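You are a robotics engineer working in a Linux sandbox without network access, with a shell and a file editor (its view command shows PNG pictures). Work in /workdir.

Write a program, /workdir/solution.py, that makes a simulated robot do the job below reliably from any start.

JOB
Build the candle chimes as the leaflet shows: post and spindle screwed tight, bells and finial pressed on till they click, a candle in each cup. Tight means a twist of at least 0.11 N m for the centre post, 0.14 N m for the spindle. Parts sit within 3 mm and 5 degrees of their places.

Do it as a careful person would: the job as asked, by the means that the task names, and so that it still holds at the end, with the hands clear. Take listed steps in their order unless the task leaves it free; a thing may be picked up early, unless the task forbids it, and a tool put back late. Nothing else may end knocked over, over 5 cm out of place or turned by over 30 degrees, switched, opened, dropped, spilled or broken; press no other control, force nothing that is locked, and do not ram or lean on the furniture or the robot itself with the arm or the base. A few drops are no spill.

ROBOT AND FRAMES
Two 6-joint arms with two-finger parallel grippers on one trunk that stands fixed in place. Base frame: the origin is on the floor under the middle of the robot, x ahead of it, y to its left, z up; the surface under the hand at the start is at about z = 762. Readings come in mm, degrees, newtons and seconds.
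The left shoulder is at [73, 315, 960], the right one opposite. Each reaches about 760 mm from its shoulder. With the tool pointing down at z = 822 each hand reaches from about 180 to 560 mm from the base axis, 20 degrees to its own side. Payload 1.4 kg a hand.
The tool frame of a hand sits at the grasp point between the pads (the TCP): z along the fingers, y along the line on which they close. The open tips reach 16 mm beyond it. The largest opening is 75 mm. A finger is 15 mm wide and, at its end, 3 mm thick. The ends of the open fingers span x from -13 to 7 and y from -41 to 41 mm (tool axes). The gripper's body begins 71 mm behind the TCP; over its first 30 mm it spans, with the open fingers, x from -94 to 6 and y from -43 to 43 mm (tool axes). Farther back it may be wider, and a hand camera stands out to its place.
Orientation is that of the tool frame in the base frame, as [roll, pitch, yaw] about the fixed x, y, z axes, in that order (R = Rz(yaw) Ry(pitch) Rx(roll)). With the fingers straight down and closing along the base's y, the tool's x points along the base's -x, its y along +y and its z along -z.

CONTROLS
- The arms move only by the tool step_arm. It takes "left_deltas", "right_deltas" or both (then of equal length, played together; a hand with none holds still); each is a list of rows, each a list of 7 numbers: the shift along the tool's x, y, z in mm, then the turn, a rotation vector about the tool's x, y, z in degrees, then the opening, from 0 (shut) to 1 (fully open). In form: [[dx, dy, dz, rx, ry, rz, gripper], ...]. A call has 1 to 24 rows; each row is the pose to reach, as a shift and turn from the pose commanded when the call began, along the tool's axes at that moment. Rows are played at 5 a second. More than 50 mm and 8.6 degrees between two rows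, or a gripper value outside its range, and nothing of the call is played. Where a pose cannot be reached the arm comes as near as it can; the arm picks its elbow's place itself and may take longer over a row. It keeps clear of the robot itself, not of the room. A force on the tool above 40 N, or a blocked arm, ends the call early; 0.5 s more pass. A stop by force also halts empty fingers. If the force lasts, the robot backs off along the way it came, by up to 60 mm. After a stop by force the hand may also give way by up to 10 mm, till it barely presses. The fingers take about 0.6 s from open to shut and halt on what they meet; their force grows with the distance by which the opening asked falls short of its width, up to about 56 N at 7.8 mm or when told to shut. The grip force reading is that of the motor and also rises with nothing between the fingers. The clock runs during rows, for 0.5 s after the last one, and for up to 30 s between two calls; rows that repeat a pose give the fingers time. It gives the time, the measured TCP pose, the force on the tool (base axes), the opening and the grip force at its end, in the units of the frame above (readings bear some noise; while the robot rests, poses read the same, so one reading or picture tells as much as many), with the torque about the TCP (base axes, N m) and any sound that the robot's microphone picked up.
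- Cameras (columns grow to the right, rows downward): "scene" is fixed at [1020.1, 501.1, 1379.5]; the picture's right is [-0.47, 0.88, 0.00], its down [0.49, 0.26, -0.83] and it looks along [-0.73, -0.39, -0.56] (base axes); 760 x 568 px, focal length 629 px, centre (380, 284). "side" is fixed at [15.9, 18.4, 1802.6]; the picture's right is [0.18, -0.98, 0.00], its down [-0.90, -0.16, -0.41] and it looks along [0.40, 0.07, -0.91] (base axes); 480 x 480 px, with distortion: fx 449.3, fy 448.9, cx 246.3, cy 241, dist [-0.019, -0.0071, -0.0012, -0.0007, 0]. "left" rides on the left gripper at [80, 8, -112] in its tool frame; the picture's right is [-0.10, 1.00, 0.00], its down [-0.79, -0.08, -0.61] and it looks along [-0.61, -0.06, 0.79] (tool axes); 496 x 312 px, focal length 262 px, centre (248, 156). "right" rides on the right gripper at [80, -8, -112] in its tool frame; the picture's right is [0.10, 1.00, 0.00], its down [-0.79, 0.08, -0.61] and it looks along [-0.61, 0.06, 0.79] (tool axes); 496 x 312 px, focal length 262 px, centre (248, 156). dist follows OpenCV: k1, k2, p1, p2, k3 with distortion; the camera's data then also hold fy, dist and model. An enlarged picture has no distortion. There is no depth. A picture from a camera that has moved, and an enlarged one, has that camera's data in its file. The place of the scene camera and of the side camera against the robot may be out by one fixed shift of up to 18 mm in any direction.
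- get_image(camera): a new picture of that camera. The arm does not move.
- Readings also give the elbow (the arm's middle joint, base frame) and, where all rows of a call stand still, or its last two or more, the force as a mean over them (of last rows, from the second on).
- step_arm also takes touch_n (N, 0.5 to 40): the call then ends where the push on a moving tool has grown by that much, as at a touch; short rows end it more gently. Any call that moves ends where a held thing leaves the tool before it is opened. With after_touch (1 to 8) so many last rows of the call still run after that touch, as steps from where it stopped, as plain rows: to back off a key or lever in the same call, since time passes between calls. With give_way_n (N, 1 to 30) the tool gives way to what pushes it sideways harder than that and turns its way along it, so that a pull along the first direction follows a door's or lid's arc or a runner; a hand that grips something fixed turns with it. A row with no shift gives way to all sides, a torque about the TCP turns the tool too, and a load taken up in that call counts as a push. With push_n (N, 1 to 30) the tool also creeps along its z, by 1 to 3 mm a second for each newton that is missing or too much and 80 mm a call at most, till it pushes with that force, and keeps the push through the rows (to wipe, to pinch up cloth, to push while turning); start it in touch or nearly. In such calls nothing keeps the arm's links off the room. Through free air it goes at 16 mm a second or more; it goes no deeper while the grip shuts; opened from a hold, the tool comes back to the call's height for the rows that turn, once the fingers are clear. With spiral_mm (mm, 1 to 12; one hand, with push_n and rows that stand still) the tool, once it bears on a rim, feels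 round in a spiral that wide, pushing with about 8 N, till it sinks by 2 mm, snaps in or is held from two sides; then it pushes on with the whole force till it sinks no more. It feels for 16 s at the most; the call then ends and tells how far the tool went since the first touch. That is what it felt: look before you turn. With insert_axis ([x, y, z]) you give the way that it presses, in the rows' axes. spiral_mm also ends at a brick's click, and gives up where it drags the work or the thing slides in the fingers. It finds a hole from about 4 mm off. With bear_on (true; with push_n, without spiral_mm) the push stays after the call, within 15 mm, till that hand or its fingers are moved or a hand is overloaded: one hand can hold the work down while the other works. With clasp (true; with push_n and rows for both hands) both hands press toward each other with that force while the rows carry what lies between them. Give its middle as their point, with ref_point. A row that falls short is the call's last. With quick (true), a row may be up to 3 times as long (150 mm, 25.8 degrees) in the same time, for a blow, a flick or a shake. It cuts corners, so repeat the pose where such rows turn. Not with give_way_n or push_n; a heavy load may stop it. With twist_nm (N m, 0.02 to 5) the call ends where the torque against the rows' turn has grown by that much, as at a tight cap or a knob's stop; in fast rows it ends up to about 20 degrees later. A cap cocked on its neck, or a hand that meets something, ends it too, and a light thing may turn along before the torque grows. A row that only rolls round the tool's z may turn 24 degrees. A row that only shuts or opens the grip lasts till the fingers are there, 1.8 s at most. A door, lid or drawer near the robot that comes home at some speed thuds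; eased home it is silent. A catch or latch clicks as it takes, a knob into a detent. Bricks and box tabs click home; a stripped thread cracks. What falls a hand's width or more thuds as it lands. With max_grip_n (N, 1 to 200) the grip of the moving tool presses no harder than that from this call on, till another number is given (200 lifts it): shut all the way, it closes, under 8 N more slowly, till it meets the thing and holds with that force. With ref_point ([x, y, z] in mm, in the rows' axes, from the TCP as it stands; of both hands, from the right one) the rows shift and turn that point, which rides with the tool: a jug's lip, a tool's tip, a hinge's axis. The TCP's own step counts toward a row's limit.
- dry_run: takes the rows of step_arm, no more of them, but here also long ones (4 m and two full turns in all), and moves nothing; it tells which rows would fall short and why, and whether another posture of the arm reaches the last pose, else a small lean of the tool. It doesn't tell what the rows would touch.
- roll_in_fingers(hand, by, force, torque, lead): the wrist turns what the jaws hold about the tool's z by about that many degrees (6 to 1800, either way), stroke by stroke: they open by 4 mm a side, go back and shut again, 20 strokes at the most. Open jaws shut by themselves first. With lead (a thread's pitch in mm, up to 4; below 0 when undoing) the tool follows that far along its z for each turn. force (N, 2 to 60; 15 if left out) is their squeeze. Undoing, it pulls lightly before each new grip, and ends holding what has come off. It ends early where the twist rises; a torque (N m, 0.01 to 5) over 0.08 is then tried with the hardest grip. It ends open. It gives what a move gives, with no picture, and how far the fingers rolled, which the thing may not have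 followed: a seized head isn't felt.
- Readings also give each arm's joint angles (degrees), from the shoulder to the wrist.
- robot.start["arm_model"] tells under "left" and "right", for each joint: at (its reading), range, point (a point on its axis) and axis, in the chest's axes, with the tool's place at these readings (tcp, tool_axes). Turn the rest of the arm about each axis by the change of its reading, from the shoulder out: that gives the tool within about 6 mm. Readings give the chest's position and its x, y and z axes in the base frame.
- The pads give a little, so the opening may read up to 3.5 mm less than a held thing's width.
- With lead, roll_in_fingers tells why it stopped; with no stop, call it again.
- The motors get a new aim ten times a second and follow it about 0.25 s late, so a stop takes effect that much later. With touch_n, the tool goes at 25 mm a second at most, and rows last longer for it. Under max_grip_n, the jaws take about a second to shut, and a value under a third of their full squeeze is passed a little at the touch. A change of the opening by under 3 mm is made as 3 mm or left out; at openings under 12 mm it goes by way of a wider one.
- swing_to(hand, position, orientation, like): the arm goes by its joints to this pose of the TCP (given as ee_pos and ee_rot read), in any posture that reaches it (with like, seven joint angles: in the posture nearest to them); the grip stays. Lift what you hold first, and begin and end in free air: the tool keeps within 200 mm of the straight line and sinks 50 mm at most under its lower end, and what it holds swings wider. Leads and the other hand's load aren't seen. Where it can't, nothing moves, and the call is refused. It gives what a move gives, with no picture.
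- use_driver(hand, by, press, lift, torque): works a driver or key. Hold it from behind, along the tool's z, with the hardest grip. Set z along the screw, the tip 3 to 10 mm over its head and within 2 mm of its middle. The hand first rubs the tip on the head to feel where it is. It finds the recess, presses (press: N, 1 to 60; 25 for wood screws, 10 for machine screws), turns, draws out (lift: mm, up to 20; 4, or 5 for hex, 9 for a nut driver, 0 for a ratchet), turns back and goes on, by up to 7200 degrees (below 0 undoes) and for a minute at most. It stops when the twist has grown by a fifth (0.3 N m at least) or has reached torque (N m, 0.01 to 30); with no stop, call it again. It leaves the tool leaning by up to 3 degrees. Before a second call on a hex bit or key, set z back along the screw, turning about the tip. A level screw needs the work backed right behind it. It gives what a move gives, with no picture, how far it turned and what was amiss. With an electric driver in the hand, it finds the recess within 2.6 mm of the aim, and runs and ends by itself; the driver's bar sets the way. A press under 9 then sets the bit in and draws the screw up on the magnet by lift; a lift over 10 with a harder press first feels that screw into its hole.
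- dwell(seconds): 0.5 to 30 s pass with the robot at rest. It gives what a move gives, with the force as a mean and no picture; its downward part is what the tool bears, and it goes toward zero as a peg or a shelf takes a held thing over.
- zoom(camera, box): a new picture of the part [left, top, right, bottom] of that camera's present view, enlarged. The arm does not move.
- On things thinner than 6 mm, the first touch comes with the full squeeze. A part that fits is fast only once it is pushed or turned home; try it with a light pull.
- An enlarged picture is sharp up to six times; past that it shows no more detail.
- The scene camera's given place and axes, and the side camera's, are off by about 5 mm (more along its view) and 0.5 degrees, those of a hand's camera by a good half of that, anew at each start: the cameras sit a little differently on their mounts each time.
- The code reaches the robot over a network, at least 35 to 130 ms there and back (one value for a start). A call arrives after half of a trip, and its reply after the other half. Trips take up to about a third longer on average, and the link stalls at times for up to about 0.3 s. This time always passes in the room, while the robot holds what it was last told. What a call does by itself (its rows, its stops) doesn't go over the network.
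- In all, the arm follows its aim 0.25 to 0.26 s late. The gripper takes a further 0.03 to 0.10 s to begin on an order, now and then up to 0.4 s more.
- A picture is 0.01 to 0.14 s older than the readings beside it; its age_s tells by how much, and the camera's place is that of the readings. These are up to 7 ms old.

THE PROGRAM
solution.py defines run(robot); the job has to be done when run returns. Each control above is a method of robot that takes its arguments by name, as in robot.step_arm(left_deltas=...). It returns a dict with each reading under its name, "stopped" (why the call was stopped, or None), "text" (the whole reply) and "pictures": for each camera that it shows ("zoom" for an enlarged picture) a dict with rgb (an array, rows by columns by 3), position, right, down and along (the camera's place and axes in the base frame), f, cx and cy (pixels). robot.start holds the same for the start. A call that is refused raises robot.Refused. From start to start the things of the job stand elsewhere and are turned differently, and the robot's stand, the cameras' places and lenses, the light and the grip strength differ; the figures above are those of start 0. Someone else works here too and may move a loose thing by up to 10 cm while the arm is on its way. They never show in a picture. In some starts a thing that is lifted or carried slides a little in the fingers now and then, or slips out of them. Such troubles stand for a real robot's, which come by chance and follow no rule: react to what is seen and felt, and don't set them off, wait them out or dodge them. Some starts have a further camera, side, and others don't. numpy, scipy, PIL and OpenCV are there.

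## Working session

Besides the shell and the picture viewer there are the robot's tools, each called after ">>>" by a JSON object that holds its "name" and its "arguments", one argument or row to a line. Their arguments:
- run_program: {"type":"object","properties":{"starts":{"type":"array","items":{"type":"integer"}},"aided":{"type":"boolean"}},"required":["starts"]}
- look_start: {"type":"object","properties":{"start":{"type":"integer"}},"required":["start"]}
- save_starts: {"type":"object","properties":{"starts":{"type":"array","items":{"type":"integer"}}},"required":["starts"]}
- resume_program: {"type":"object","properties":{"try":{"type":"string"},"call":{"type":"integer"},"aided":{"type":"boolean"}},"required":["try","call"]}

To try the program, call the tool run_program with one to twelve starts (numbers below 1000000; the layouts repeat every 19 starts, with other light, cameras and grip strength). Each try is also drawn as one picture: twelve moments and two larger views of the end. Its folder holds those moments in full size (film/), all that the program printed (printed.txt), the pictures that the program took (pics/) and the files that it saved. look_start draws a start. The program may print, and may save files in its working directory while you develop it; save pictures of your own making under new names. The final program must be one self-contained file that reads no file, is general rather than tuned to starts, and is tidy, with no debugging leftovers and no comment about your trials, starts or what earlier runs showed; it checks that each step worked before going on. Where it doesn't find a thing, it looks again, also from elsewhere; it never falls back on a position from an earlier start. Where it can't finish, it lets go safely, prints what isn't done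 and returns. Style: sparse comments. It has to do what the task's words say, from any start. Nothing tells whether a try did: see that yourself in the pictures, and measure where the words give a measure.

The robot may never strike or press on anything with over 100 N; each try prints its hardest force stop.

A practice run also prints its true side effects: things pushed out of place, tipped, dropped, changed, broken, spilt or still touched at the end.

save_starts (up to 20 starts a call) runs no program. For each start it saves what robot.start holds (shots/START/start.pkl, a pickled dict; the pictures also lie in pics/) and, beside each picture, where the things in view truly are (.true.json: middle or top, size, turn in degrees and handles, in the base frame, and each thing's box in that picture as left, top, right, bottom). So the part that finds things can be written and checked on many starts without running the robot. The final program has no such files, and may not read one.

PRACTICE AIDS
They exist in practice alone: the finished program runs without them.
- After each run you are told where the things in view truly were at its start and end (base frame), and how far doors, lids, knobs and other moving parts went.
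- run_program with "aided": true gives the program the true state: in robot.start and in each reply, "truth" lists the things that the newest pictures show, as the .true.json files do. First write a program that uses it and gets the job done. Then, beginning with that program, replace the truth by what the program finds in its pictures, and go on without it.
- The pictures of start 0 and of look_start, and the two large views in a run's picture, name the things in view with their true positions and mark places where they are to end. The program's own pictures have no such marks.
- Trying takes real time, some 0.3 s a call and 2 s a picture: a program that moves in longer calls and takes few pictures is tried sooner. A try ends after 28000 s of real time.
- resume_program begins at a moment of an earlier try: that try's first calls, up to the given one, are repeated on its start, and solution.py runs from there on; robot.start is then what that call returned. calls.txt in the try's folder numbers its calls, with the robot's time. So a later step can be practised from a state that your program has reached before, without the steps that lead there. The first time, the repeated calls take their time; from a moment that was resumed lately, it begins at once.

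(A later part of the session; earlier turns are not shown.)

View /tmp/m.png

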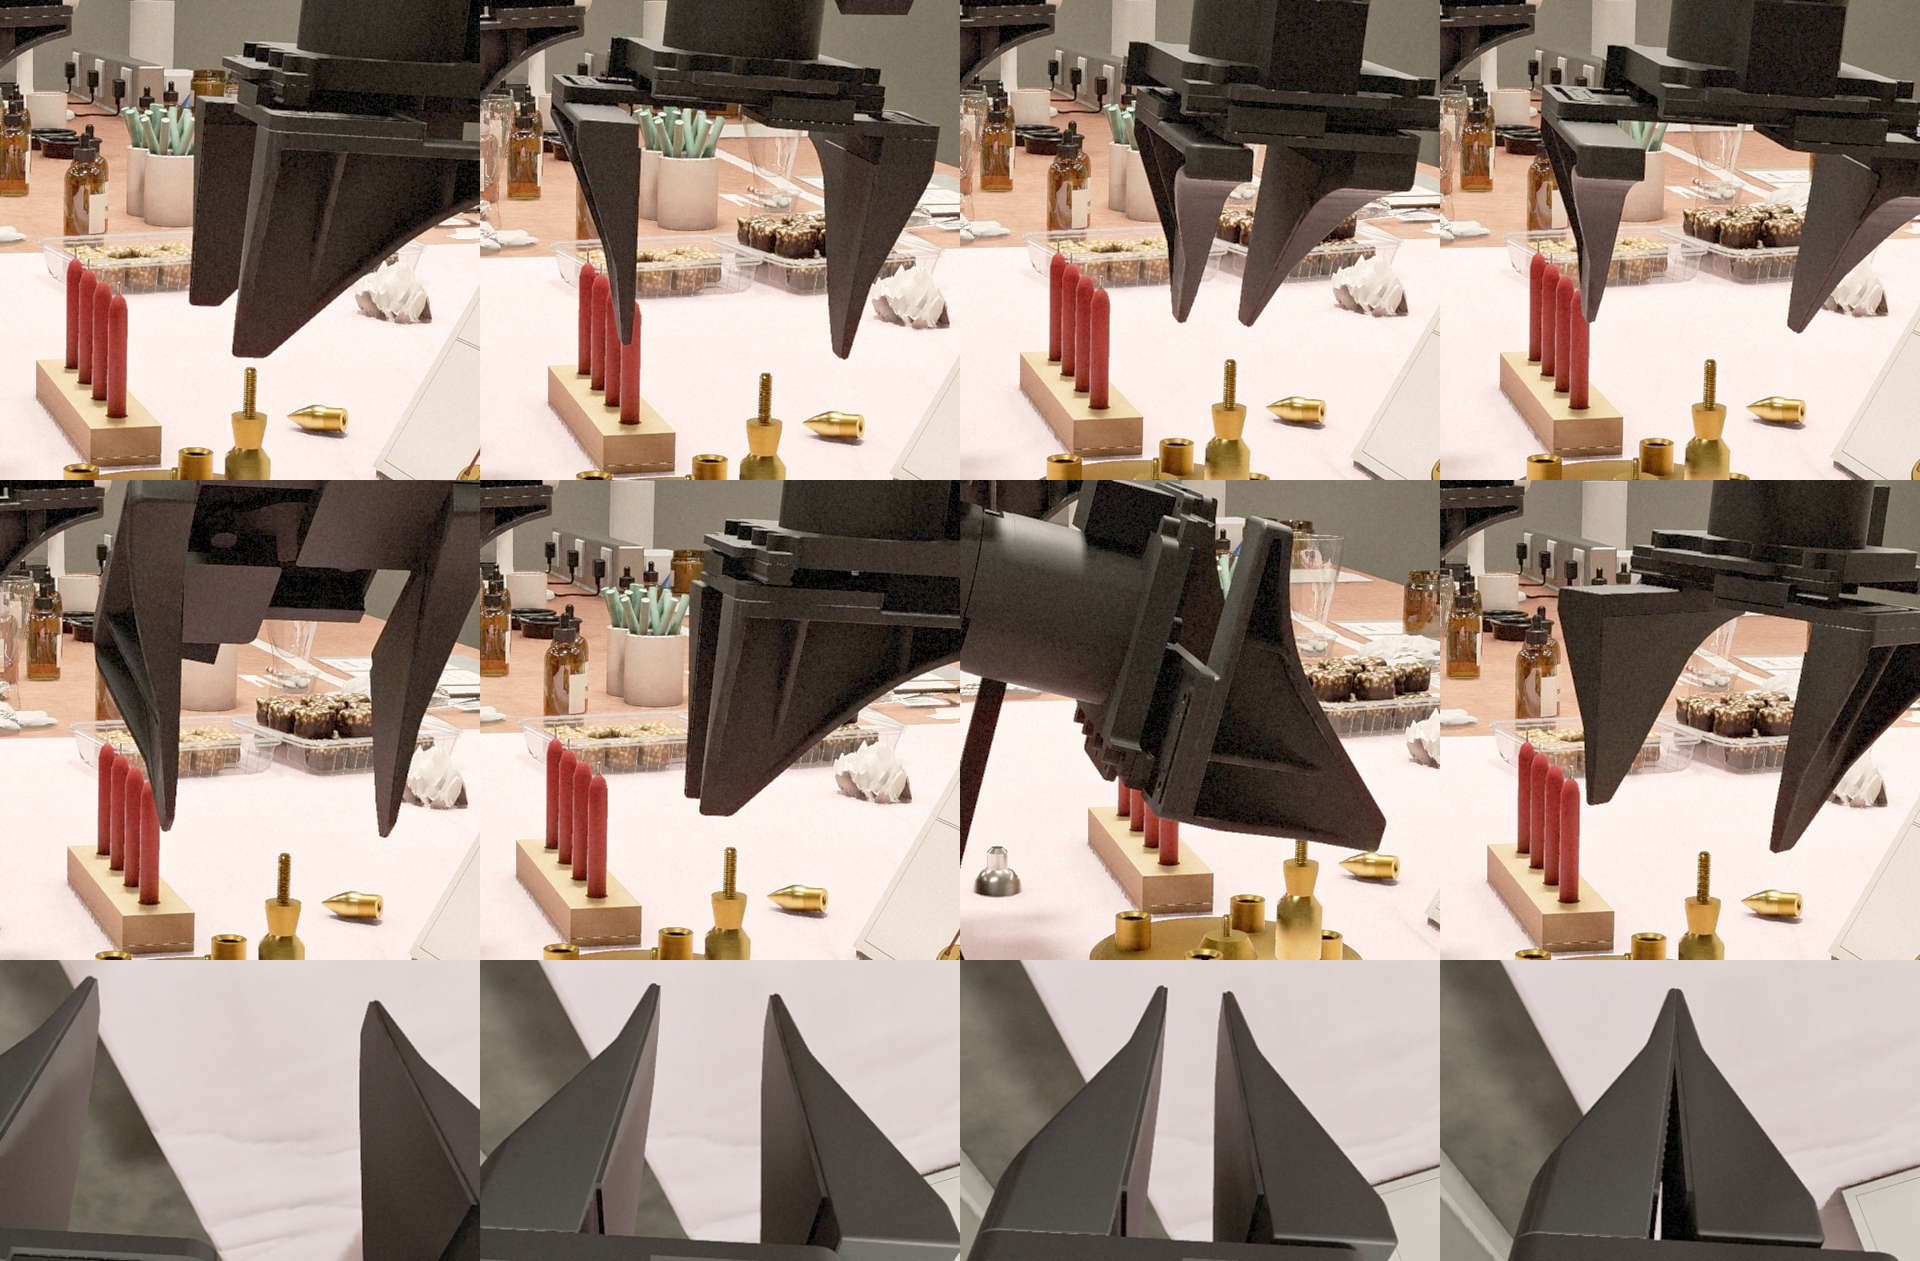

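```bash
cd /workdir; ls; ls src exp tools runs; wc -l src/*.py exp/*.py tools/*.py; cat src/geom.py; cat src/shape.py
```

```text
exp
par.json
pics
runs
shots
solution.py
src
start0
tools
exp:
basic.py
e1.py
e2.py

runs:
002_start0
003_start10
003_start12
003_start17
003_start4
004_start0
004_start10
004_start13
004_start16
004_start2
004_start4
005_start10

src:
fit.py
geom.py
shape.py

tools:
calib.py
lib.py
mont.py
rect.py
  223 src/fit.py
   64 src/geom.py
  117 src/shape.py
   57 exp/basic.py
   31 exp/e1.py
   22 exp/e2.py
   68 tools/calib.py
   17 tools/lib.py
   14 tools/mont.py
   22 tools/rect.py
  635 total
import itertools

import numpy as np
import cv2
from scipy.ndimage import maximum_filter1d
from scipy.spatial import ConvexHull
from scipy.spatial.transform import Rotation

TABLE = 762.0
UP = np.array([0.0, 0.0, 1.0])


def unit(v):
    v = np.asarray(v, float)
    return v / max(np.linalg.norm(v), 1e-12)


def rot(vector):
    return cv2.Rodrigues(np.asarray(vector, float).reshape(3))[0]


def rotvec(R):
    return Rotation.from_matrix(R).as_rotvec()


def yaw_rot(degrees):
    return rot(UP * np.radians(degrees))


def pose(p=(0, 0, 0), R=None):
    T = np.eye(4)
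    T[:3, 3] = p
    if R is not None:
        T[:3, :3] = R
    return T


def inv(T):
    return pose(-T[:3, :3].T @ T[:3, 3], T[:3, :3].T)


def apply(T, points):
    return np.asarray(points, float) @ T[:3, :3].T + T[:3, 3]


def shifted(T, v):
    return pose(T[:3, 3] + v, T[:3, :3])


def wrap(a, period=360.0):
    return (a + period / 2) % period - period / 2


def heading(v):
    return float(np.degrees(np.arctan2(v[1], v[0])))


def level(degrees):
    return np.array([np.cos(np.radians(degrees)), np.sin(np.radians(degrees)), 0.0])


def tool_rot(yaw, pitch=0.0):
    """Fingers down with the camera behind them, leaned by pitch toward the heading yaw."""
    return yaw_rot(yaw) @ rot([0, -np.radians(pitch), 0]) @ np.diag([-1.0, 1.0, -1.0])
BRASS, WAX, STEEL, DARK, WOOD, PAPER = range(6)


class Shape:
    """A rigid union of turned and flat-sided solids, with the edges that they show."""

    def __init__(self):
        self.cones = np.zeros((0, 7))
        self.rings = np.zeros((0, 11))
        self.lines = np.zeros((0, 14))
        self.hulls = []
        self.corners = np.zeros((0, 3))

    def turned(self, profile, stuff, at=(0.0, 0.0), drawn=True):
        """The profile (r, z) runs from the bottom outward and up; where it runs down it is a bore."""
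        p = np.array(profile, float)
        d = np.diff(p, axis=0)
        normal = np.c_[d[:, 1], -d[:, 0]] / np.linalg.norm(d, axis=1)[:, None]
        for a, b in zip(p[:-1], p[1:]):
            if b[1] > a[1]:
                self.cones = np.vstack([self.cones, [*at, a[1], b[1], a[0], b[0], stuff + (0 if drawn else 0.25)]])
        for i in range(1, len(p) - 1 if drawn else 0):
            sharp = normal[i - 1] @ normal[i] < 0.86
            sunk = 7.0 if d[i - 1, 1] < 0 else 0.0
            self.rings = np.vstack([self.rings, [*at, p[i, 1], p[i, 0], *normal[i - 1], *normal[i], sharp, sunk, stuff]])
        ring = np.array([level(a) for a in range(0, 360, 30)])
        self.corners = np.vstack([self.corners] + [ring * r + [*at, z] for r, z in p])
        return self

    def convex(self, points, stuff, drawn=True):
        hull = ConvexHull(points)
        eq, pts = hull.equations, hull.points
        self.hulls.append((np.unique(np.round(eq, 4), axis=0), stuff))
        self.corners = np.vstack([self.corners, pts[hull.vertices]])
        for i, others in enumerate(hull.neighbors if drawn else []):
            for j in others:
                bend = eq[i, :3] @ eq[j, :3]
                if j > i and bend < 0.9995:
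                    a, b = np.intersect1d(hull.simplices[i], hull.simplices[j])
                    self.lines = np.vstack([self.lines, [*pts[a], *pts[b], *eq[i, :3], *eq[j, :3], bend < 0.6, stuff]])
        return self

    def box(self, low, high, stuff, drawn=True):
        return self.convex(list(itertools.product(*zip(low, high))), stuff, drawn)

    def edges(self, eye, step):
        """Rows of point, direction, outward normal (zero on a crease), depth to skip and stuff."""
        out = [np.zeros((0, 11))]
        if len(self.rings):
            count = np.clip(np.round(self.rings[:, 3] * 2 * np.pi / step), 6, 240).astype(int)
            g, t = spread(self.rings, count)
            radial = np.c_[np.cos(2 * np.pi * t), np.sin(2 * np.pi * t), 0 * t]
            p = g[:, :3] + radial * g[:, 3:4]
            n1, n2 = (radial * g[:, k:k + 1] + UP * g[:, k + 1:k + 2] for k in (4, 6))
            out.append(seen_edges(eye, p, np.cross(UP, radial), n1, n2, g[:, 8], g[:, 9], g[:, 10]))
        if len(self.lines):
            length = np.linalg.norm(self.lines[:, 3:6] - self.lines[:, :3], axis=1)
            g, t = spread(self.lines, np.clip(np.round(length / step), 0, 60).astype(int))
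            d = g[:, 3:6] - g[:, :3]
            out.append(seen_edges(eye, g[:, :3] + d * t[:, None], d, g[:, 6:9], g[:, 9:12], g[:, 12], 0 * t, g[:, 13]))
        c = self.cones[self.cones[:, 6] % 1 == 0]
        if len(c):
            slope = (c[:, 5] - c[:, 4]) / (c[:, 3] - c[:, 2])
            away = eye[:2] - c[:, :2]
            cos = (c[:, 4] + slope * (eye[2] - c[:, 2])) / np.maximum(np.hypot(*away.T), 1e-6)
            count = np.round(np.hypot(c[:, 3] - c[:, 2], c[:, 5] - c[:, 4]) / step).clip(1, 60).astype(int)
            for side in (1, -1):
                angle = np.arctan2(away[:, 1], away[:, 0]) + side * np.arccos(cos.clip(-1, 1))
                g, t = spread(np.c_[c, slope, angle], count * (np.abs(cos) < 1))
                radial = np.c_[np.cos(g[:, 8]), np.sin(g[:, 8]), 0 * t]
                d = radial * (g[:, 5:6] - g[:, 4:5]) + UP * (g[:, 3:4] - g[:, 2:3])
                p = g[:, :3] + radial * g[:, 4:5] + d * t[:, None]
                out.append(np.c_[p, d, radial - UP * g[:, 7:8], 0 * t, g[:, 6]])
        return np.vstack(out)

    def hits(self, a, b, shrink=0.15):
        """Which kinds of stuff (as bits) each segment from a to b passes through."""
        bits = np.zeros(len(a), int)
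        d = b - a
        middle = (self.corners.min(0) + self.corners.max(0)) / 2
        reach = np.linalg.norm(self.corners - middle, axis=1).max() + abs(shrink)
        t = (((middle - a) * d).sum(1) / (d * d).sum(1)).clip(0, 1)
        near = np.flatnonzero(np.linalg.norm(a + d * t[:, None] - middle, axis=1) < reach)
        if not len(near):
            return bits
        a, d = a[near], d[near]
        if len(self.cones):
            c = self.cones.T[:, None, :]
            x, y, z, dx, dy = a[:, :1] - c[0], a[:, 1:2] - c[1], a[:, 2:], d[:, :1], d[:, 1:2]
            dz = np.where(np.abs(d[:, 2:]) < 1e-6, 1e-6, d[:, 2:])
            t0, t1 = (c[2] + 0.02 - z) / dz, (c[3] - 0.02 - z) / dz
            t0, t1 = np.maximum(np.minimum(t0, t1), 0), np.minimum(np.maximum(t0, t1), 1)
            slope = (c[5] - c[4]) / (c[3] - c[2])
            r, dr = c[4] - shrink + slope * (z - c[2]), slope * dz
            qa, qb, qc = dx * dx + dy * dy - dr * dr, x * dx + y * dy - r * dr, x * x + y * y - r * r
            inside = np.zeros(t0.shape, bool)
            for t in (t0, t1, np.clip(-qb / np.where(np.abs(qa) < 1e-9, 1e-9, qa), t0, t1)):
                inside |= (qa * t + 2 * qb) * t + qc < 0
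            bits[near] |= np.bitwise_or.reduce((inside & (t1 > t0)) << c[6].astype(int), axis=1)
        for planes, stuff in self.hulls:
            gap, rate = a @ planes[:, :3].T + planes[:, 3] + shrink, d @ planes[:, :3].T
            t = -gap / np.where(np.abs(rate) < 1e-9, 1e-9, rate)
            enter = np.where(rate <= -1e-9, t, 0).max(1).clip(0, None)
            leave = np.where(rate > -1e-9, t, 1).min(1).clip(None, 1)
            bits[near] |= (leave > enter) << stuff
        return bits


def spread(rows, count):
    index = np.repeat(np.arange(len(rows)), count)
    return rows[index], (np.arange(len(index)) - (np.cumsum(count) - count)[index] + 0.5) / count[index]


def seen_edges(eye, p, d, n1, n2, sharp, sunk, stuff):
    f1, f2 = ((n * (eye - p)).sum(1) > 0 for n in (n1, n2))
    rim = f1 != f2
    return np.c_[p, d, (n1 + n2) * rim[:, None], sunk, stuff][rim | (f1 & f2 & (sharp > 0))]
```

```bash
cd /workdir; cat src/fit.py; cat exp/basic.py; cat par.json
```

```text
class Node:
    """A pose relative to its parent, with a Gaussian doubt (shift in mm, turn in rad, in the parent's axes)."""

    def __init__(self, T, cov=None, parent=None, shape=None, name=""):
        self.T, self.cov, self.parent, self.shape, self.name = T.copy(), cov, parent, shape, name

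    def world(self):
        return self.T if self.parent is None else self.parent.world() @ self.T

    def chain(self):
        return [self] + ([] if self.parent is None else self.parent.chain())

    def nudge(self, x):
        self.T = pose(self.T[:3, 3] + x[:3], rot(x[3:]) @ self.T[:3, :3])


def doubt(shift, turn):
    return np.diag(np.r_[np.ones(3) * shift, np.radians(np.ones(3) * turn)] ** 2 + 1e-10)


def pose_gap(T, T0):
    return np.r_[T[:3, 3] - T0[:3, 3], rotvec(T[:3, :3] @ T0[:3, :3].T)]


def tints(rgb):
    """How much each pixel looks like brass, like wax, and dark."""
    r, g, b = np.moveaxis(rgb.astype(np.float32), -1, 0)
    top = np.maximum(np.maximum(r, g), b)
    return np.stack([(np.minimum(r, g) - b) / (top + 25), (r - 1.25 * g + 0.25 * b) / (top + 25) * 0.6,
                     -np.log(top + 20) * 0.35], -1)


class View:
    """A picture, tied to the node of its camera (axes: right, down, along)."""

    def __init__(self, picture, camera):
        self.camera, self.rgb = camera, np.asarray(picture["rgb"])
        self.f, self.centre = float(picture["f"]), np.array([picture["cx"], picture["cy"]]) - 0.5
        self.size = np.array(self.rgb.shape[1::-1])
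        soft = cv2.GaussianBlur(self.rgb.astype(np.float32), (0, 0), 0.7)
        self.colour = np.sqrt(soft + 8) * 8
        self.tint = tints(soft)

    def pixels(self, points):
        p = apply(inv(self.camera.world()), points)
        return p[..., :2] / np.maximum(p[..., 2:], 1.0) * self.f + self.centre, p[..., 2]

    def ray(self, uv):
        d = (np.asarray(uv, float) - self.centre) / self.f
        return np.concatenate([d, np.ones_like(d[..., :1])], -1) @ self.camera.world()[:3, :3].T

    def eye(self):
        return self.camera.world()[:3, 3]

    def at_height(self, uv, z):
        d = self.ray(uv)
        return self.eye() + d * (z - self.eye()[2]) / np.minimum(d[..., 2:], -1e-6)

    def inside(self, uv, margin=0):
        return np.all((uv >= margin) & (uv <= self.size - 1 - margin), axis=-1)


def blocked(bodies, a, b, shrink=0.15):
    bits = np.zeros(len(a), int)
    for body in bodies:
        T = inv(body.world())
        bits |= body.shape.hits(apply(T, a), apply(T, b), shrink)
    return bits


class Trace:
    """The visible edge points of one body in one view, and the picture's edges across them."""

    def __init__(self, view, body, bodies, spacing=5.0, most=420):
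        self.view, self.body = view, body
        T, eye = body.world(), view.eye()
        self.scale = view.f / max(np.linalg.norm(apply(T, body.shape.corners.mean(0)) - eye), 40.0)
        rows = body.shape.edges(apply(inv(T), eye), max(spacing / self.scale, 0.8))
        uv, depth = view.pixels(apply(T, rows[:, :3]))
        rows = rows[view.inside(uv, 3) & (depth > 30)]
        rows = rows[np.linspace(0, len(rows) - 1, min(len(rows), 3 * most)).astype(int)]
        p = apply(T, rows[:, :3])
        back = (eye - p) / np.linalg.norm(eye - p, axis=1)[:, None]
        across = np.cross(back, rows[:, 3:6] @ T[:3, :3].T)
        steep = np.linalg.norm(across, axis=1)
        across /= np.maximum(steep, 1e-9)[:, None]
        outward = ((rows[:, 6:9] @ T[:3, :3].T) * across).sum(1)
        across *= np.where(outward < 0, -1, 1)[:, None]
        keep = steep > 0.15 * np.linalg.norm(rows[:, 3:6], axis=1)
        keep &= blocked(bodies, p + back * (0.8 + rows[:, 9:10]), eye + 0 * p) == 0
        keep = np.flatnonzero(keep)
        keep = keep[np.linspace(0, len(keep) - 1, min(len(keep), most)).astype(int)]
        rows, p, back, across = rows[keep], p[keep], back[keep], across[keep]
        self.local, self.stuff = rows[:, :3], rows[:, 10].astype(int)
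        beside = p + across * max(0.7, 3.0 / self.scale)
        behind = blocked(bodies, beside - back * 400, beside + back * 25)
        self.outer = np.any(rows[:, 6:9] != 0, axis=1) & ((behind >> self.stuff) & 1 == 0)
        self.uv = view.pixels(p)[0]
        along = view.pixels(p + np.cross(across, back) * 0.2)[0] - self.uv
        normal = along[:, ::-1] * [1, -1] / np.maximum(np.linalg.norm(along, axis=1), 1e-9)[:, None]
        flip = (normal * (view.pixels(p + across * 0.2)[0] - self.uv)).sum(1) < 0
        self.normal = np.where(flip[:, None], -normal, normal)

    def scan(self, reach):
        """The strength of an edge of the expected kind at each offset along each normal."""
        steps = np.arange(-reach - 5, reach + 6, dtype=np.float32)
        side = self.normal[:, ::-1] * [1, -1]
        colour = tint = 0
        for s in (-1.3, 0.0, 1.3):
            at = ((self.uv + s * side)[:, None] + steps[None, :, None] * self.normal[:, None]).astype(np.float32)
            colour = colour + cv2.remap(self.view.colour, at, None, cv2.INTER_LINEAR, None, cv2.BORDER_REPLICATE) / 3
            tint = tint + cv2.remap(self.view.tint, at, None, cv2.INTER_LINEAR, None, cv2.BORDER_REPLICATE) / 3
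        jump = np.linalg.norm(colour[:, 6:-4] - colour[:, 4:-6], axis=2)
        channel = np.select([self.stuff == WAX, self.stuff == DARK], [1, 2], 0)
        tint = np.take_along_axis(tint, channel[:, None, None], 2)[..., 0]
        drop = (tint[:, 1:-9] + tint[:, 3:-7] - tint[:, 7:-3] - tint[:, 9:-1]) / 2
        tinted = self.outer & (self.stuff != STEEL) & (self.stuff != PAPER)
        kind = np.where(tinted[:, None], 0.15 + 0.85 * np.clip(drop / 0.13, -0.15, 1), 0.6)
        return jump, kind * jump / (jump + 7.0)

    def match(self, reach, count=4):
        jump, strength = self.scan(reach)
        left, mid, right = jump[:, :-2], jump[:, 1:-1], jump[:, 2:]
        peak = np.where((mid >= left) & (mid > right) & (mid > 2.2), strength[:, 1:-1], 0)
        steps = np.arange(1 - reach, reach)
        order = np.argsort(-peak * (1 - 0.5 * np.abs(steps) / reach), axis=1)[:, :count]
        fine = 0.5 * (left - right) / np.minimum(left - 2 * mid + right, -1e-6)
        self.found = steps[order] + np.take_along_axis(fine, order, 1).clip(-0.5, 0.5)
        self.strength = np.take_along_axis(peak, order, 1)

    def offsets(self):
        uv = self.view.pixels(apply(self.body.world(), self.local))[0]
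        return self.found - ((uv - self.uv) * self.normal).sum(1)[:, None]

    def pull(self, sigma):
        gap = self.offsets()
        w = self.strength * np.exp(-0.5 * (gap / sigma) ** 2)
        sharp = w * self.strength
        return (sharp * gap).sum(1) / (sharp.sum(1) + 1e-9), w.sum(1) / (w.sum(1) + 0.12) * self.strength.max(1)

    def rates(self):
        """World points, and how their offsets change as they move."""
        p = apply(self.body.world(), self.local)
        C = self.view.camera.world()
        c = apply(inv(C), p)
        g = np.c_[self.normal, -(self.normal * c[:, :2]).sum(1) / c[:, 2]] * (self.view.f / c[:, 2:])
        return p, g @ C[:3, :3].T

    def agreement(self):
        """For each point, how well the picture bears it out (0 to 1)."""
        tolerance = max(1.1, 0.35 * self.scale)
        best = np.where(self.outer & (self.stuff != STEEL) & (self.stuff != PAPER), 0.55, 0.25)
        return (np.exp(-0.5 * (self.offsets() / tolerance) ** 2) * np.minimum(self.strength / best[:, None], 1)).max(1)


def normal_equations(traces, free, sigma_mm):
    H, g = np.zeros((6 * len(free),) * 2), np.zeros(6 * len(free))
    for t in traces:
        sigma = max(1.0, sigma_mm * t.scale)
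        gap, w = t.pull(sigma)
        p, rate = t.rates()
        J = np.zeros((len(p), len(g)))
        for end, sign in ((t.body, 1), (t.view.camera, -1)):
            for node in end.chain():
                if node in free:
                    k = 6 * free.index(node)
                    R = np.eye(3) if node.parent is None else node.parent.world()[:3, :3]
                    J[:, k:k + 6] += sign * np.c_[rate @ R, np.cross(p - node.world()[:3, 3], rate) @ R]
        # neighbouring points err together, so a body counts as a limited number of them
        w = w * min(1.0, 60 / len(w)) / (0.5 * sigma + 0.4) ** 2
        H += J.T @ (J * w[:, None])
        g += J.T @ (w * gap)
    return H, g


def fit(views, targets, free, bodies, reach=4.0, priors=None):
    """Move the free nodes till the targets' edges lie on those of the pictures; reach is in mm."""
    priors = priors or [n.T.copy() for n in free]
    info = [np.linalg.inv(n.cov) for n in free]
    ladder = [s for s in (7.0, 4.0, 2.4, 1.4, 0.8) if s < reach * 0.75] + [0.45, 0.25]
    for sigma in ladder:
        traces = [Trace(v, b, bodies) for v in views for b in targets]
        traces = [t for t in traces if len(t.uv) >= 6]
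        for t in traces:
            t.match(int(np.clip(2.8 * sigma * t.scale, 5, 70)))
        for shrink in (1.0, 1.0, 0.8, 0.8):
            H, g = normal_equations(traces, free, sigma * shrink)
            for k, node in enumerate(free):
                H[6 * k:6 * k + 6, 6 * k:6 * k + 6] += info[k]
                g[6 * k:6 * k + 6] -= info[k] @ pose_gap(node.T, priors[k])
            x = np.linalg.solve(H, g)
            for k, node in enumerate(free):
                node.nudge(x[6 * k:6 * k + 6])
    return traces, np.linalg.inv(H)


def support(traces, body):
    """The share of a body's edge points that the pictures bear out, and their number."""
    mine = [t for t in traces if t.body is body]
    if not mine:
        return 0.0, 0
    w = np.concatenate([np.where(t.outer, 1.0, 0.35) for t in mine])
    return float(np.concatenate([t.agreement() for t in mine]) @ w / w.sum()), len(w)


def slide_search(view, targets, bodies, reach):
    """The shift in pixels that lays the targets' edges best on those of the picture."""
    traces = [t for t in (Trace(view, b, bodies, most=200) for b in targets) if len(t.uv) >= 6]
    if not traces:
        return np.zeros(2), 0.0
    reach = int(reach)
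    stride = max(1, reach // 22)
    grid = np.arange(-(reach // stride), reach // stride + 1) * stride
    shifts = np.stack(np.meshgrid(grid, grid), -1).reshape(-1, 2).astype(np.float32)
    total, count = np.zeros(len(shifts)), 0
    for t in traces:
        span = int(reach * 1.42) + 1
        strength = maximum_filter1d(t.scan(span)[1], 2 * stride + 1, axis=1)
        index = np.round(shifts @ t.normal.T).astype(int) + span
        total += strength[np.arange(len(t.uv))[None], index].sum(1)
        count += len(t.uv)
    total = total / count - 0.03 * (shifts ** 2).sum(1) / reach ** 2
    return shifts[total.argmax()], float(total.max())
import pickle, time
class Kin:
    def __init__(s, m, chest):
        idx=[0,1,3,4,5,6]
        s.at=np.radians(np.array(m['at'])[idx]); s.lim=np.radians(np.array(m['range'])[idx])
        s.pt=np.array(m['point'])[idx]+chest; s.ax=np.array([unit(a) for a in np.array(m['axis'])[idx]])
        s.home=pose(np.array(m['tcp'])+chest, Rotation.from_matrix(np.array(m['tool_axes']).T).as_matrix())
    def fk(s,q,jac=False):
        T=np.eye(4); A=[];P=[]
        for i in range(6):
            A.append(T[:3,:3]@s.ax[i]); P.append(apply(T,s.pt[i]))
            R=rot(s.ax[i]*(q[i]-s.at[i])); T=T@pose(s.pt[i]-R@s.pt[i],R)
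        T=T@s.home
        if jac:
            A=np.array(A);P=np.array(P)
            return T,np.vstack([np.cross(A,T[:3,3]-P).T,A.T]),P
        return T
    def ik(s,T,q):
        q=q.copy()
        for it in range(60):
            C,J,_=s.fk(q,True)
            e=np.r_[T[:3,3]-C[:3,3],200*rotvec(T[:3,:3]@C[:3,:3].T)]
            if np.abs(e).max()<0.02: return q
            J=J.copy(); J[3:]*=200
            d=np.linalg.solve(J.T@J+25*np.eye(6),J.T@e)
            q=np.clip(q+d*min(1,.4/np.abs(d).max()),s.lim[:,0],s.lim[:,1])
        return None
class Bot:
    def __init__(s,robot):
        s.r=robot; s.last=robot.start; s.log=[]
        s.kin={h:Kin(robot.start['arm_model'][h],np.array([0,0,960.])) for h in('left','right')}
        s.grip={'left':1.,'right':1.}
        s.truth=robot.start.get('truth')
        s.f=open('log.txt','w')
    def say(s,*a): print(*a,file=s.f,flush=True)
    def T(s,h): return pose(s.last[h+'_ee_pos'],Rotation.from_euler('xyz',s.last[h+'_ee_rot'],degrees=True).as_matrix())
    def q(s,h): return np.radians(np.array(s.last[h+'_joint angles'])[[0,1,3,4,5,6]])
    def step(s,h,rows,**kw):
        s.last=s.r.step_arm(**{h+'_deltas':[[float(x) for x in r] for r in rows]},**kw); s.grip[h]=rows[-1][6]
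        s.log.append(('step',h,rows,kw,{k:v for k,v in s.last.items() if k!='pictures'}))
        return s.last
    def move(s,h,T,speed=40,turn=8,hold=1,grip=None,**kw):
        while True:
            D=inv(s.T(h))@T; w=np.degrees(rotvec(D[:3,:3])); d=D[:3,3]
            n=max(1,int(np.ceil(max(np.linalg.norm(d)/speed,np.linalg.norm(w)/turn))))
            g=s.grip[h] if grip is None else grip
            rows=[[*(d*k/n),*(w*k/n),g] for k in range(1,n+1)]
            if n+hold<=24: return s.step(h,rows+[rows[-1]]*hold,**kw)
            s.step(h,rows[:20],**kw)
    def pic(s,cam,box=None,tag=''):
        r=s.r.get_image(camera=cam) if box is None else s.r.zoom(camera=cam,box=[float(b) for b in box])
        P=r['pictures']['zoom' if box is not None else cam]
        s.log.append(('pic',cam,tag,s.r._n,{k:v for k,v in P.items()},{k:v for k,v in s.last.items() if k!='pictures'}))
        return P
    def true(s,name,k=0): return [o for o in s.truth if o['name']==name][k]
    def save(s): pickle.dump((dict(s.r.start),s.log),open('log.pkl','wb'))
CAM={'left':np.array([80,8,-112.]),'right':np.array([80,-8,-112.])}
{"bell": {"r0": 17, "r1": 16.2, "r2": 13.6, "r3": 11.200000000000001, "z4": 15.8, "kr": 7, "z5": 27, "r6": 4, "z6": 30}, "candle": {"r": 6.1, "z1": 84, "r2": 4.5, "z2": 91, "z3": 94.4}, "base": {"R": 78, "z0": 1.5, "z1": 7.3, "zt": 9.3, "br0": 18, "br1": 12, "bz": 21.4, "sr": 2.9, "sz": 33.2, "cR": 55.400000000000006, "cr": 10.4, "cz": 27.5, "ci": 8.600000000000001, "cb": 6.8, "cd": 2.2}, "post": {"r0": 12, "z1": 3.0, "r2": 8, "z2": 14, "r3": 5.8, "z3": 67.40000000000002, "fl": 19.2, "z4": 71.4, "z5": 95, "r6": 6, "z6": 101.2, "r7": 8, "z7": 115.19999999999999, "sr": 2.9, "z8": 137}, "arm": {"L": 66, "w": 6.6, "t": 3.7, "hr": 9, "hz": 11.8, "hb": 3.4, "pR": 58.2, "pr":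 4.3, "pz": 16.0, "qr": 2.3, "qz": 26.4, "x0": 8.4, "z0": 0.01}, "spindle": {"fl": 20.8, "z1": 16, "r2": 2.5, "z2": 21, "nr": 2, "z3": 75.8, "z4": 80.00000000000001}, "finial": {"r0": 8, "z1": 12.2, "r2": 9.5, "z2": 18.2, "r3": 8.6, "r4": 6.3, "r5": 3.5, "z5": 41.8}, "wheel": {"hr": 8, "h0": 50.0, "h1": 78.25, "pr": 2.5, "pz": 89, "vz": 52, "vR": 64.25, "vw": 16.25, "vr": 54.5, "ph": 25, "sR": 35, "br": 3.6, "a0": 0, "s0": 0}}
```

```bash
cd /workdir; cat tools/lib.py tools/calib.py tools/mont.py; cat exp/e2.py; cat /tmp/g1.py
```

```text
import pickle, json, sys, glob, os, time
for f in ('geom','shape','fit'): exec(open(f'/workdir/src/{f}.py').read())
sys.path.insert(0,'/workdir/tools')
from mont import mont
def load(f):
    j=json.load(open(f[:-4]+'.json')); j={k:(np.array(v) if isinstance(v,list) else v) for k,v in j.items()}
    j['rgb']=cv2.imread(f)[...,::-1].copy(); return j
def campose(P): return pose(P['position'],Rotation.from_matrix(np.c_[P['right'],P['down'],P['along']]).as_matrix())
def draw(view,traces,s=1):
    im=cv2.resize(view.rgb[...,::-1],None,fx=s,fy=s,interpolation=cv2.INTER_CUBIC).copy()
    for t in traces:
        if t.view is not view: continue
        uv=view.pixels(apply(t.body.world(),t.local))[0]; a=t.agreement() if hasattr(t,'found') else np.zeros(len(uv))
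        for p,k,o in zip(uv,a,t.outer):
            c=((0,255,0) if o else (255,255,0)) if k>.4 else ((0,0,255) if o else (255,0,255))
            cv2.circle(im,tuple(np.round(((p+.5)*s-.5)*8).astype(int)),7,c,-1,cv2.LINE_AA,3)
    return im
exec(open('/workdir/tools/lib.py').read())
def octa(flat,z,n=8): return [[*(level(22.5+45*k)[:2]*flat/2/np.cos(np.pi/8)),z] for k in range(8)]
def circ(r,z): return [[*(level(22.5+45*k)[:2]*r),z] for k in range(8)]
PAR={
'base':dict(R=78,z0=1.5,z1=6.5,zt=8.5,br0=18,br1=12,bz=22,sr=2.9,sz=34,cR=56,cr=10.4,cz=27.5,ci=8.8,cb=6.8,cd=2.2),
'post':dict(r0=12,z1=2,r2=8,z2=14,r3=6,z3=67,fl=20,z4=73,z5=95,r6=6,z6=101,r7=8,z7=114,sr=2.9,z8=137),
'arm':dict(L=66,w=7,t=3.5,hr=9,hz=11,hb=3.4,pR=58,pr=4.5,pz=15,qr=2.5,qz=26,x0=8,z0=0.01),
'wheel':dict(hr=8,h0=48,h1=77,pr=2.5,pz=88,vz=52,vR=64,vw=17,vr=58,ph=30,sR=37,br=4,a0=0.01,s0=0.01),
'spindle':dict(fl=22,z1=16,r2=2.5,z2=21,nr=2,z3=75,z4=80),
'finial':dict(r0=8,z1=13,r2=9.5,z2=18,r3=8.6,r4=6.5,r5=3.5,z5=41),
'bell':dict(r0=17,r1=15.6,r2=13.6,r3=10,z4=15,kr=7,z5=27,r6=4,z6=30),
'candle':dict(r=6.3,z1=84,r2=4.5,z2=91,z3=94),
'rack':dict(L=95,w=23.5,h=26),
}
def build(n,p):
    p=type('P',(),p); S=Shape()
    if n=='base':
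        S.turned([(0,p.z0),(p.R,p.z0),(p.R,p.z1),(p.R-4,p.zt),(p.br0,p.zt),(p.br1,p.bz),(p.sr,p.bz),(p.sr,p.sz-1),(2,p.sz),(0,p.sz)],BRASS)
        for k in range(4): S.turned([(12,p.zt),(p.cr,p.zt),(p.cr,p.cz),(p.ci,p.cz),(p.cb,p.cz-p.cd),(p.cb,p.zt)],BRASS,level(45+90*k)[:2]*p.cR)
    if n=='post':
        S.turned([(0,0),(p.r0,0),(p.r0,p.z1),(p.r2,p.z2),(p.r3,p.z2),(p.r3,p.z3+1)],BRASS)
        S.convex(circ(p.r3+.4,p.z3)+octa(p.fl,p.z4)+octa(p.fl,p.z5)+circ(p.r6+.4,p.z6),BRASS)
        S.turned([(p.r6,p.z6),(p.r7,p.z7),(p.sr,p.z7),(p.sr,p.z8-1),(2,p.z8),(0,p.z8)],BRASS)
    if n=='arm':
        S.turned([(0,0),(p.hr,0),(p.hr,p.hz),(p.hb,p.hz),(p.hb,0)],BRASS)
        for s in(1,-1):
            S.box((s*p.x0,-p.w,p.z0),(s*p.L,p.w,p.t),BRASS)
            S.turned([(6,p.t),(p.pr,p.t),(p.pr,p.pz),(p.qr,p.pz),(p.qr,p.qz-2),(1.3,p.qz),(0,p.qz)],BRASS,(s*p.pR,0))
    if n=='wheel':
        S.turned([(0,p.h0),(p.hr,p.h0),(p.hr,p.h1),(p.pr,p.h1),(p.pr,p.pz-2),(1.3,p.pz),(0,p.pz)],BRASS)
        for k in range(9):
            o=[(7,1.5),(p.vr,p.vw),(p.vR-2,p.vw-1),(p.vR,p.vw-5)]
            pts=np.array([(x,s*y,z) for x,y in o for s in(1,-1) for z in(-.5,.5)])
            S.convex(pts@rot([np.radians(p.ph),0,0]).T@yaw_rot(40*k+p.a0).T+[0,0,p.vz],BRASS)
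        for k in range(3): S.turned([(0,0),(2,0),(p.br,3),(p.br,5.5),(1,9),(1,p.vz-1)],BRASS,level(120*k+p.s0)[:2]*p.sR)
    if n=='spindle':
        S.convex(octa(p.fl,0)+octa(p.fl,p.z1),BRASS).turned([(p.fl/2-.5,p.z1),(p.r2,p.z2)],BRASS)
        S.turned([(p.nr,p.z2),(p.nr,p.z3),(.3,p.z4)],STEEL)
    if n=='finial':
        S.turned([(0,0),(p.r0,0),(p.r0,p.z1),(p.r2,p.z2),(p.r3,24),(p.r4,30),(p.r5,36),(.3,p.z5)],BRASS)
    if n=='bell':
        S.turned([(0,0),(p.r0,0),(p.r1,4),(p.r2,9),(p.r3,13),(p.kr,p.z4),(p.kr,p.z5),(p.r6,p.z6),(0,p.z6)],STEEL)
    if n=='candle':
        S.turned([(0,0),(p.r,0),(p.r,p.z1),(p.r2,p.z2),(1.5,p.z3),(0,p.z3)],WAX)
    if n=='rack': S.box((-p.L,-p.w,0),(p.L,p.w,p.h),WOOD)
    return S
NAMES={'chime base':'base','centre post':'post','bell arm':'arm','vane wheel':'wheel','spindle':'spindle','flame finial':'finial','bell':'bell','chime candle':'candle','candle rack':'rack'}
def lying(n,c,yaw):
    tilt,h,mid={'spindle':(90,11,40),'finial':(85,8,20.5)}[n]
    if n=='finial': tilt=95
    R=yaw_rot(yaw)@rot([0,np.radians(tilt),0])
    return pose(np.array([c[0],c[1],TABLE+(11 if n=='spindle' else 9.2)])-R[:,2]*mid,R)
def truth(s):
    t={}
    for f in glob.glob(f'/workdir/shots/{s}/pics/*.true.json'):
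        for o in json.load(open(f))['things']: t[(o['name'],tuple(o['centre']))]=o
    return list(t.values())
if os.path.exists('/workdir/par.json'): PAR.update(json.load(open('/workdir/par.json')))
SH={n:build(n,PAR[n]) for n in PAR}
def scene(s):
    B=[]
    for o in truth(s):
        n=NAMES.get(o['name'])
        if n is None: continue
        if n in('spindle','finial'): T=lying(n,o['centre'],0); cov=doubt([2,2,1],[3,3,10])
        else: T=pose([*o['centre'][:2],o['foot_top_z'][0]],yaw_rot(o['yaw'])); cov=doubt([.4,.4,.05] if n!='wheel' else [1.5,1.5,.05],[.05,.05,.4])
        b=Node(T,cov,None,SH[n],n); b.o=o; B.append(b)
    return B
import sys, cv2, numpy as np
def mont(files,out,cols=2,w=760):
    ims=[]
    for f in files:
        im=cv2.imread(f) if isinstance(f,str) else f
        im=cv2.resize(im,(w,int(im.shape[0]*w/im.shape[1])),interpolation=cv2.INTER_AREA if w<im.shape[1] else cv2.INTER_CUBIC)
        if isinstance(f,str): cv2.putText(im,f.split('/')[-1][:-4],(3,12),0,0.4,(0,160,0),1)
        ims.append(im)
    h=max(i.shape[0] for i in ims)
    ims=[np.pad(i,((0,h-i.shape[0]),(0,0),(0,0))) for i in ims]
    while len(ims)%cols: ims.append(np.zeros_like(ims[0]))
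    cv2.imwrite(out,np.vstack([np.hstack(ims[i:i+cols]) for i in range(0,len(ims),cols)]))
if __name__=='__main__':
    mont(sys.argv[4:],sys.argv[1],int(sys.argv[2]),int(sys.argv[3]))
def run(robot):
    b=Bot(robot)
    try:
        h='right'
        def zoom(cam,p,size,tag):
            P=robot.start['pictures'][cam]; H,W=P['rgb'].shape[:2]
            d=np.array(p)-P['position']; z=d@P['along']
            u=P['cx']+P['f']*(d@P['right'])/z; v=P['cy']+P['f']*(d@P['down'])/z
            hh=min(H/2,size/2*P['f']/z); w=hh*W/H
            u=min(max(u,w),W-w); v=min(max(v,hh),H-hh)
            b.pic(cam,[u-w,v-hh,u+w,v+hh],tag)
        for yaw,pitch,g in((0,0,1),(45,0,1),(90,0,1),(0,0,.3),(-45,0,.3),(-90,0,.3),(-90,0,1),(-90,40,1),(-90,75,1),(-90,75,.3),(-90,40,1),(-45,20,1),(0,40,1),(0,80,1)):
            T=pose([380,-300,960],tool_rot(yaw,pitch))
            if b.kin[h].ik(T,b.q(h)) is None: b.say('skip',yaw,pitch); continue
            b.move(h,T,grip=g,hold=4); b.say(yaw,pitch,g,b.last['right_ee_pos'],b.last['right_joint angles'])
            zoom('side',apply(T,[-10,0,-25]),170,f'f {yaw} {pitch} {g}')
            zoom('side',apply(T,[0,0,-120]),380,f'w {yaw} {pitch} {g}')
        b.move(h,pose([330,-400,940],tool_rot(-20,0)))
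        for g in(1,.7,.4,.2,0):
            b.step(h,[[0]*6+[g]]*5); b.pic(h,[124,100,372,256],f'own {g}'); b.pic(h,None,f'ownf {g}')
    finally:
        b.save()
exec(open('/workdir/tools/lib.py').read())
from rect import rect
def ee(r,h): return pose(r[h+'_ee_pos'],Rotation.from_euler('xyz',r[h+'_ee_rot'],degrees=True).as_matrix())
st,log=pickle.load(open('/workdir/runs/005_start10/log.pkl','rb'))
L={}
for e in log:
    if e[0]=='pic': L.setdefault(e[2],e)
def rr(tag,ax,ur,vr,s):
    e=L[tag]; T=ee(e[5],'right'); P=dict(e[4]); P['position']=P['position']+[-11,-9.5,-6]; P['rgb']=(255*(P['rgb']/255)**.7).astype('u1')
    print(tag,apply(inv(T),P['position']))
    return rect(P,T[:3,3],T[:3,ax[0]],-T[:3,ax[1]],ur,vr,s,grid=10)
if __name__=='__main__':
  mont([np.ascontiguousarray(L[t][4]['rgb'][...,::-1]) if 0 else (255*(L[t][4]['rgb'][...,::-1]/255)**.6).astype('u1') for t in ('f 0 0 1','f 90 0 1','f -90 0 0.3','f -90 0 1','f -90 40 1','f 0 0 0.3','f 0 80 1','f 45 0 1')],'/tmp/m.png',4,480)
  mont([(255*(L[t][4]['rgb'][...,::-1]/255)**.6).astype('u1') for t in ('own 1','own 0.4','own 0.2','own 0')],'/tmp/m2.png',4,480)
  cv2.imwrite('/tmp/m.png',np.vstack([cv2.imread('/tmp/m.png'),cv2.imread('/tmp/m2.png')]))
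```

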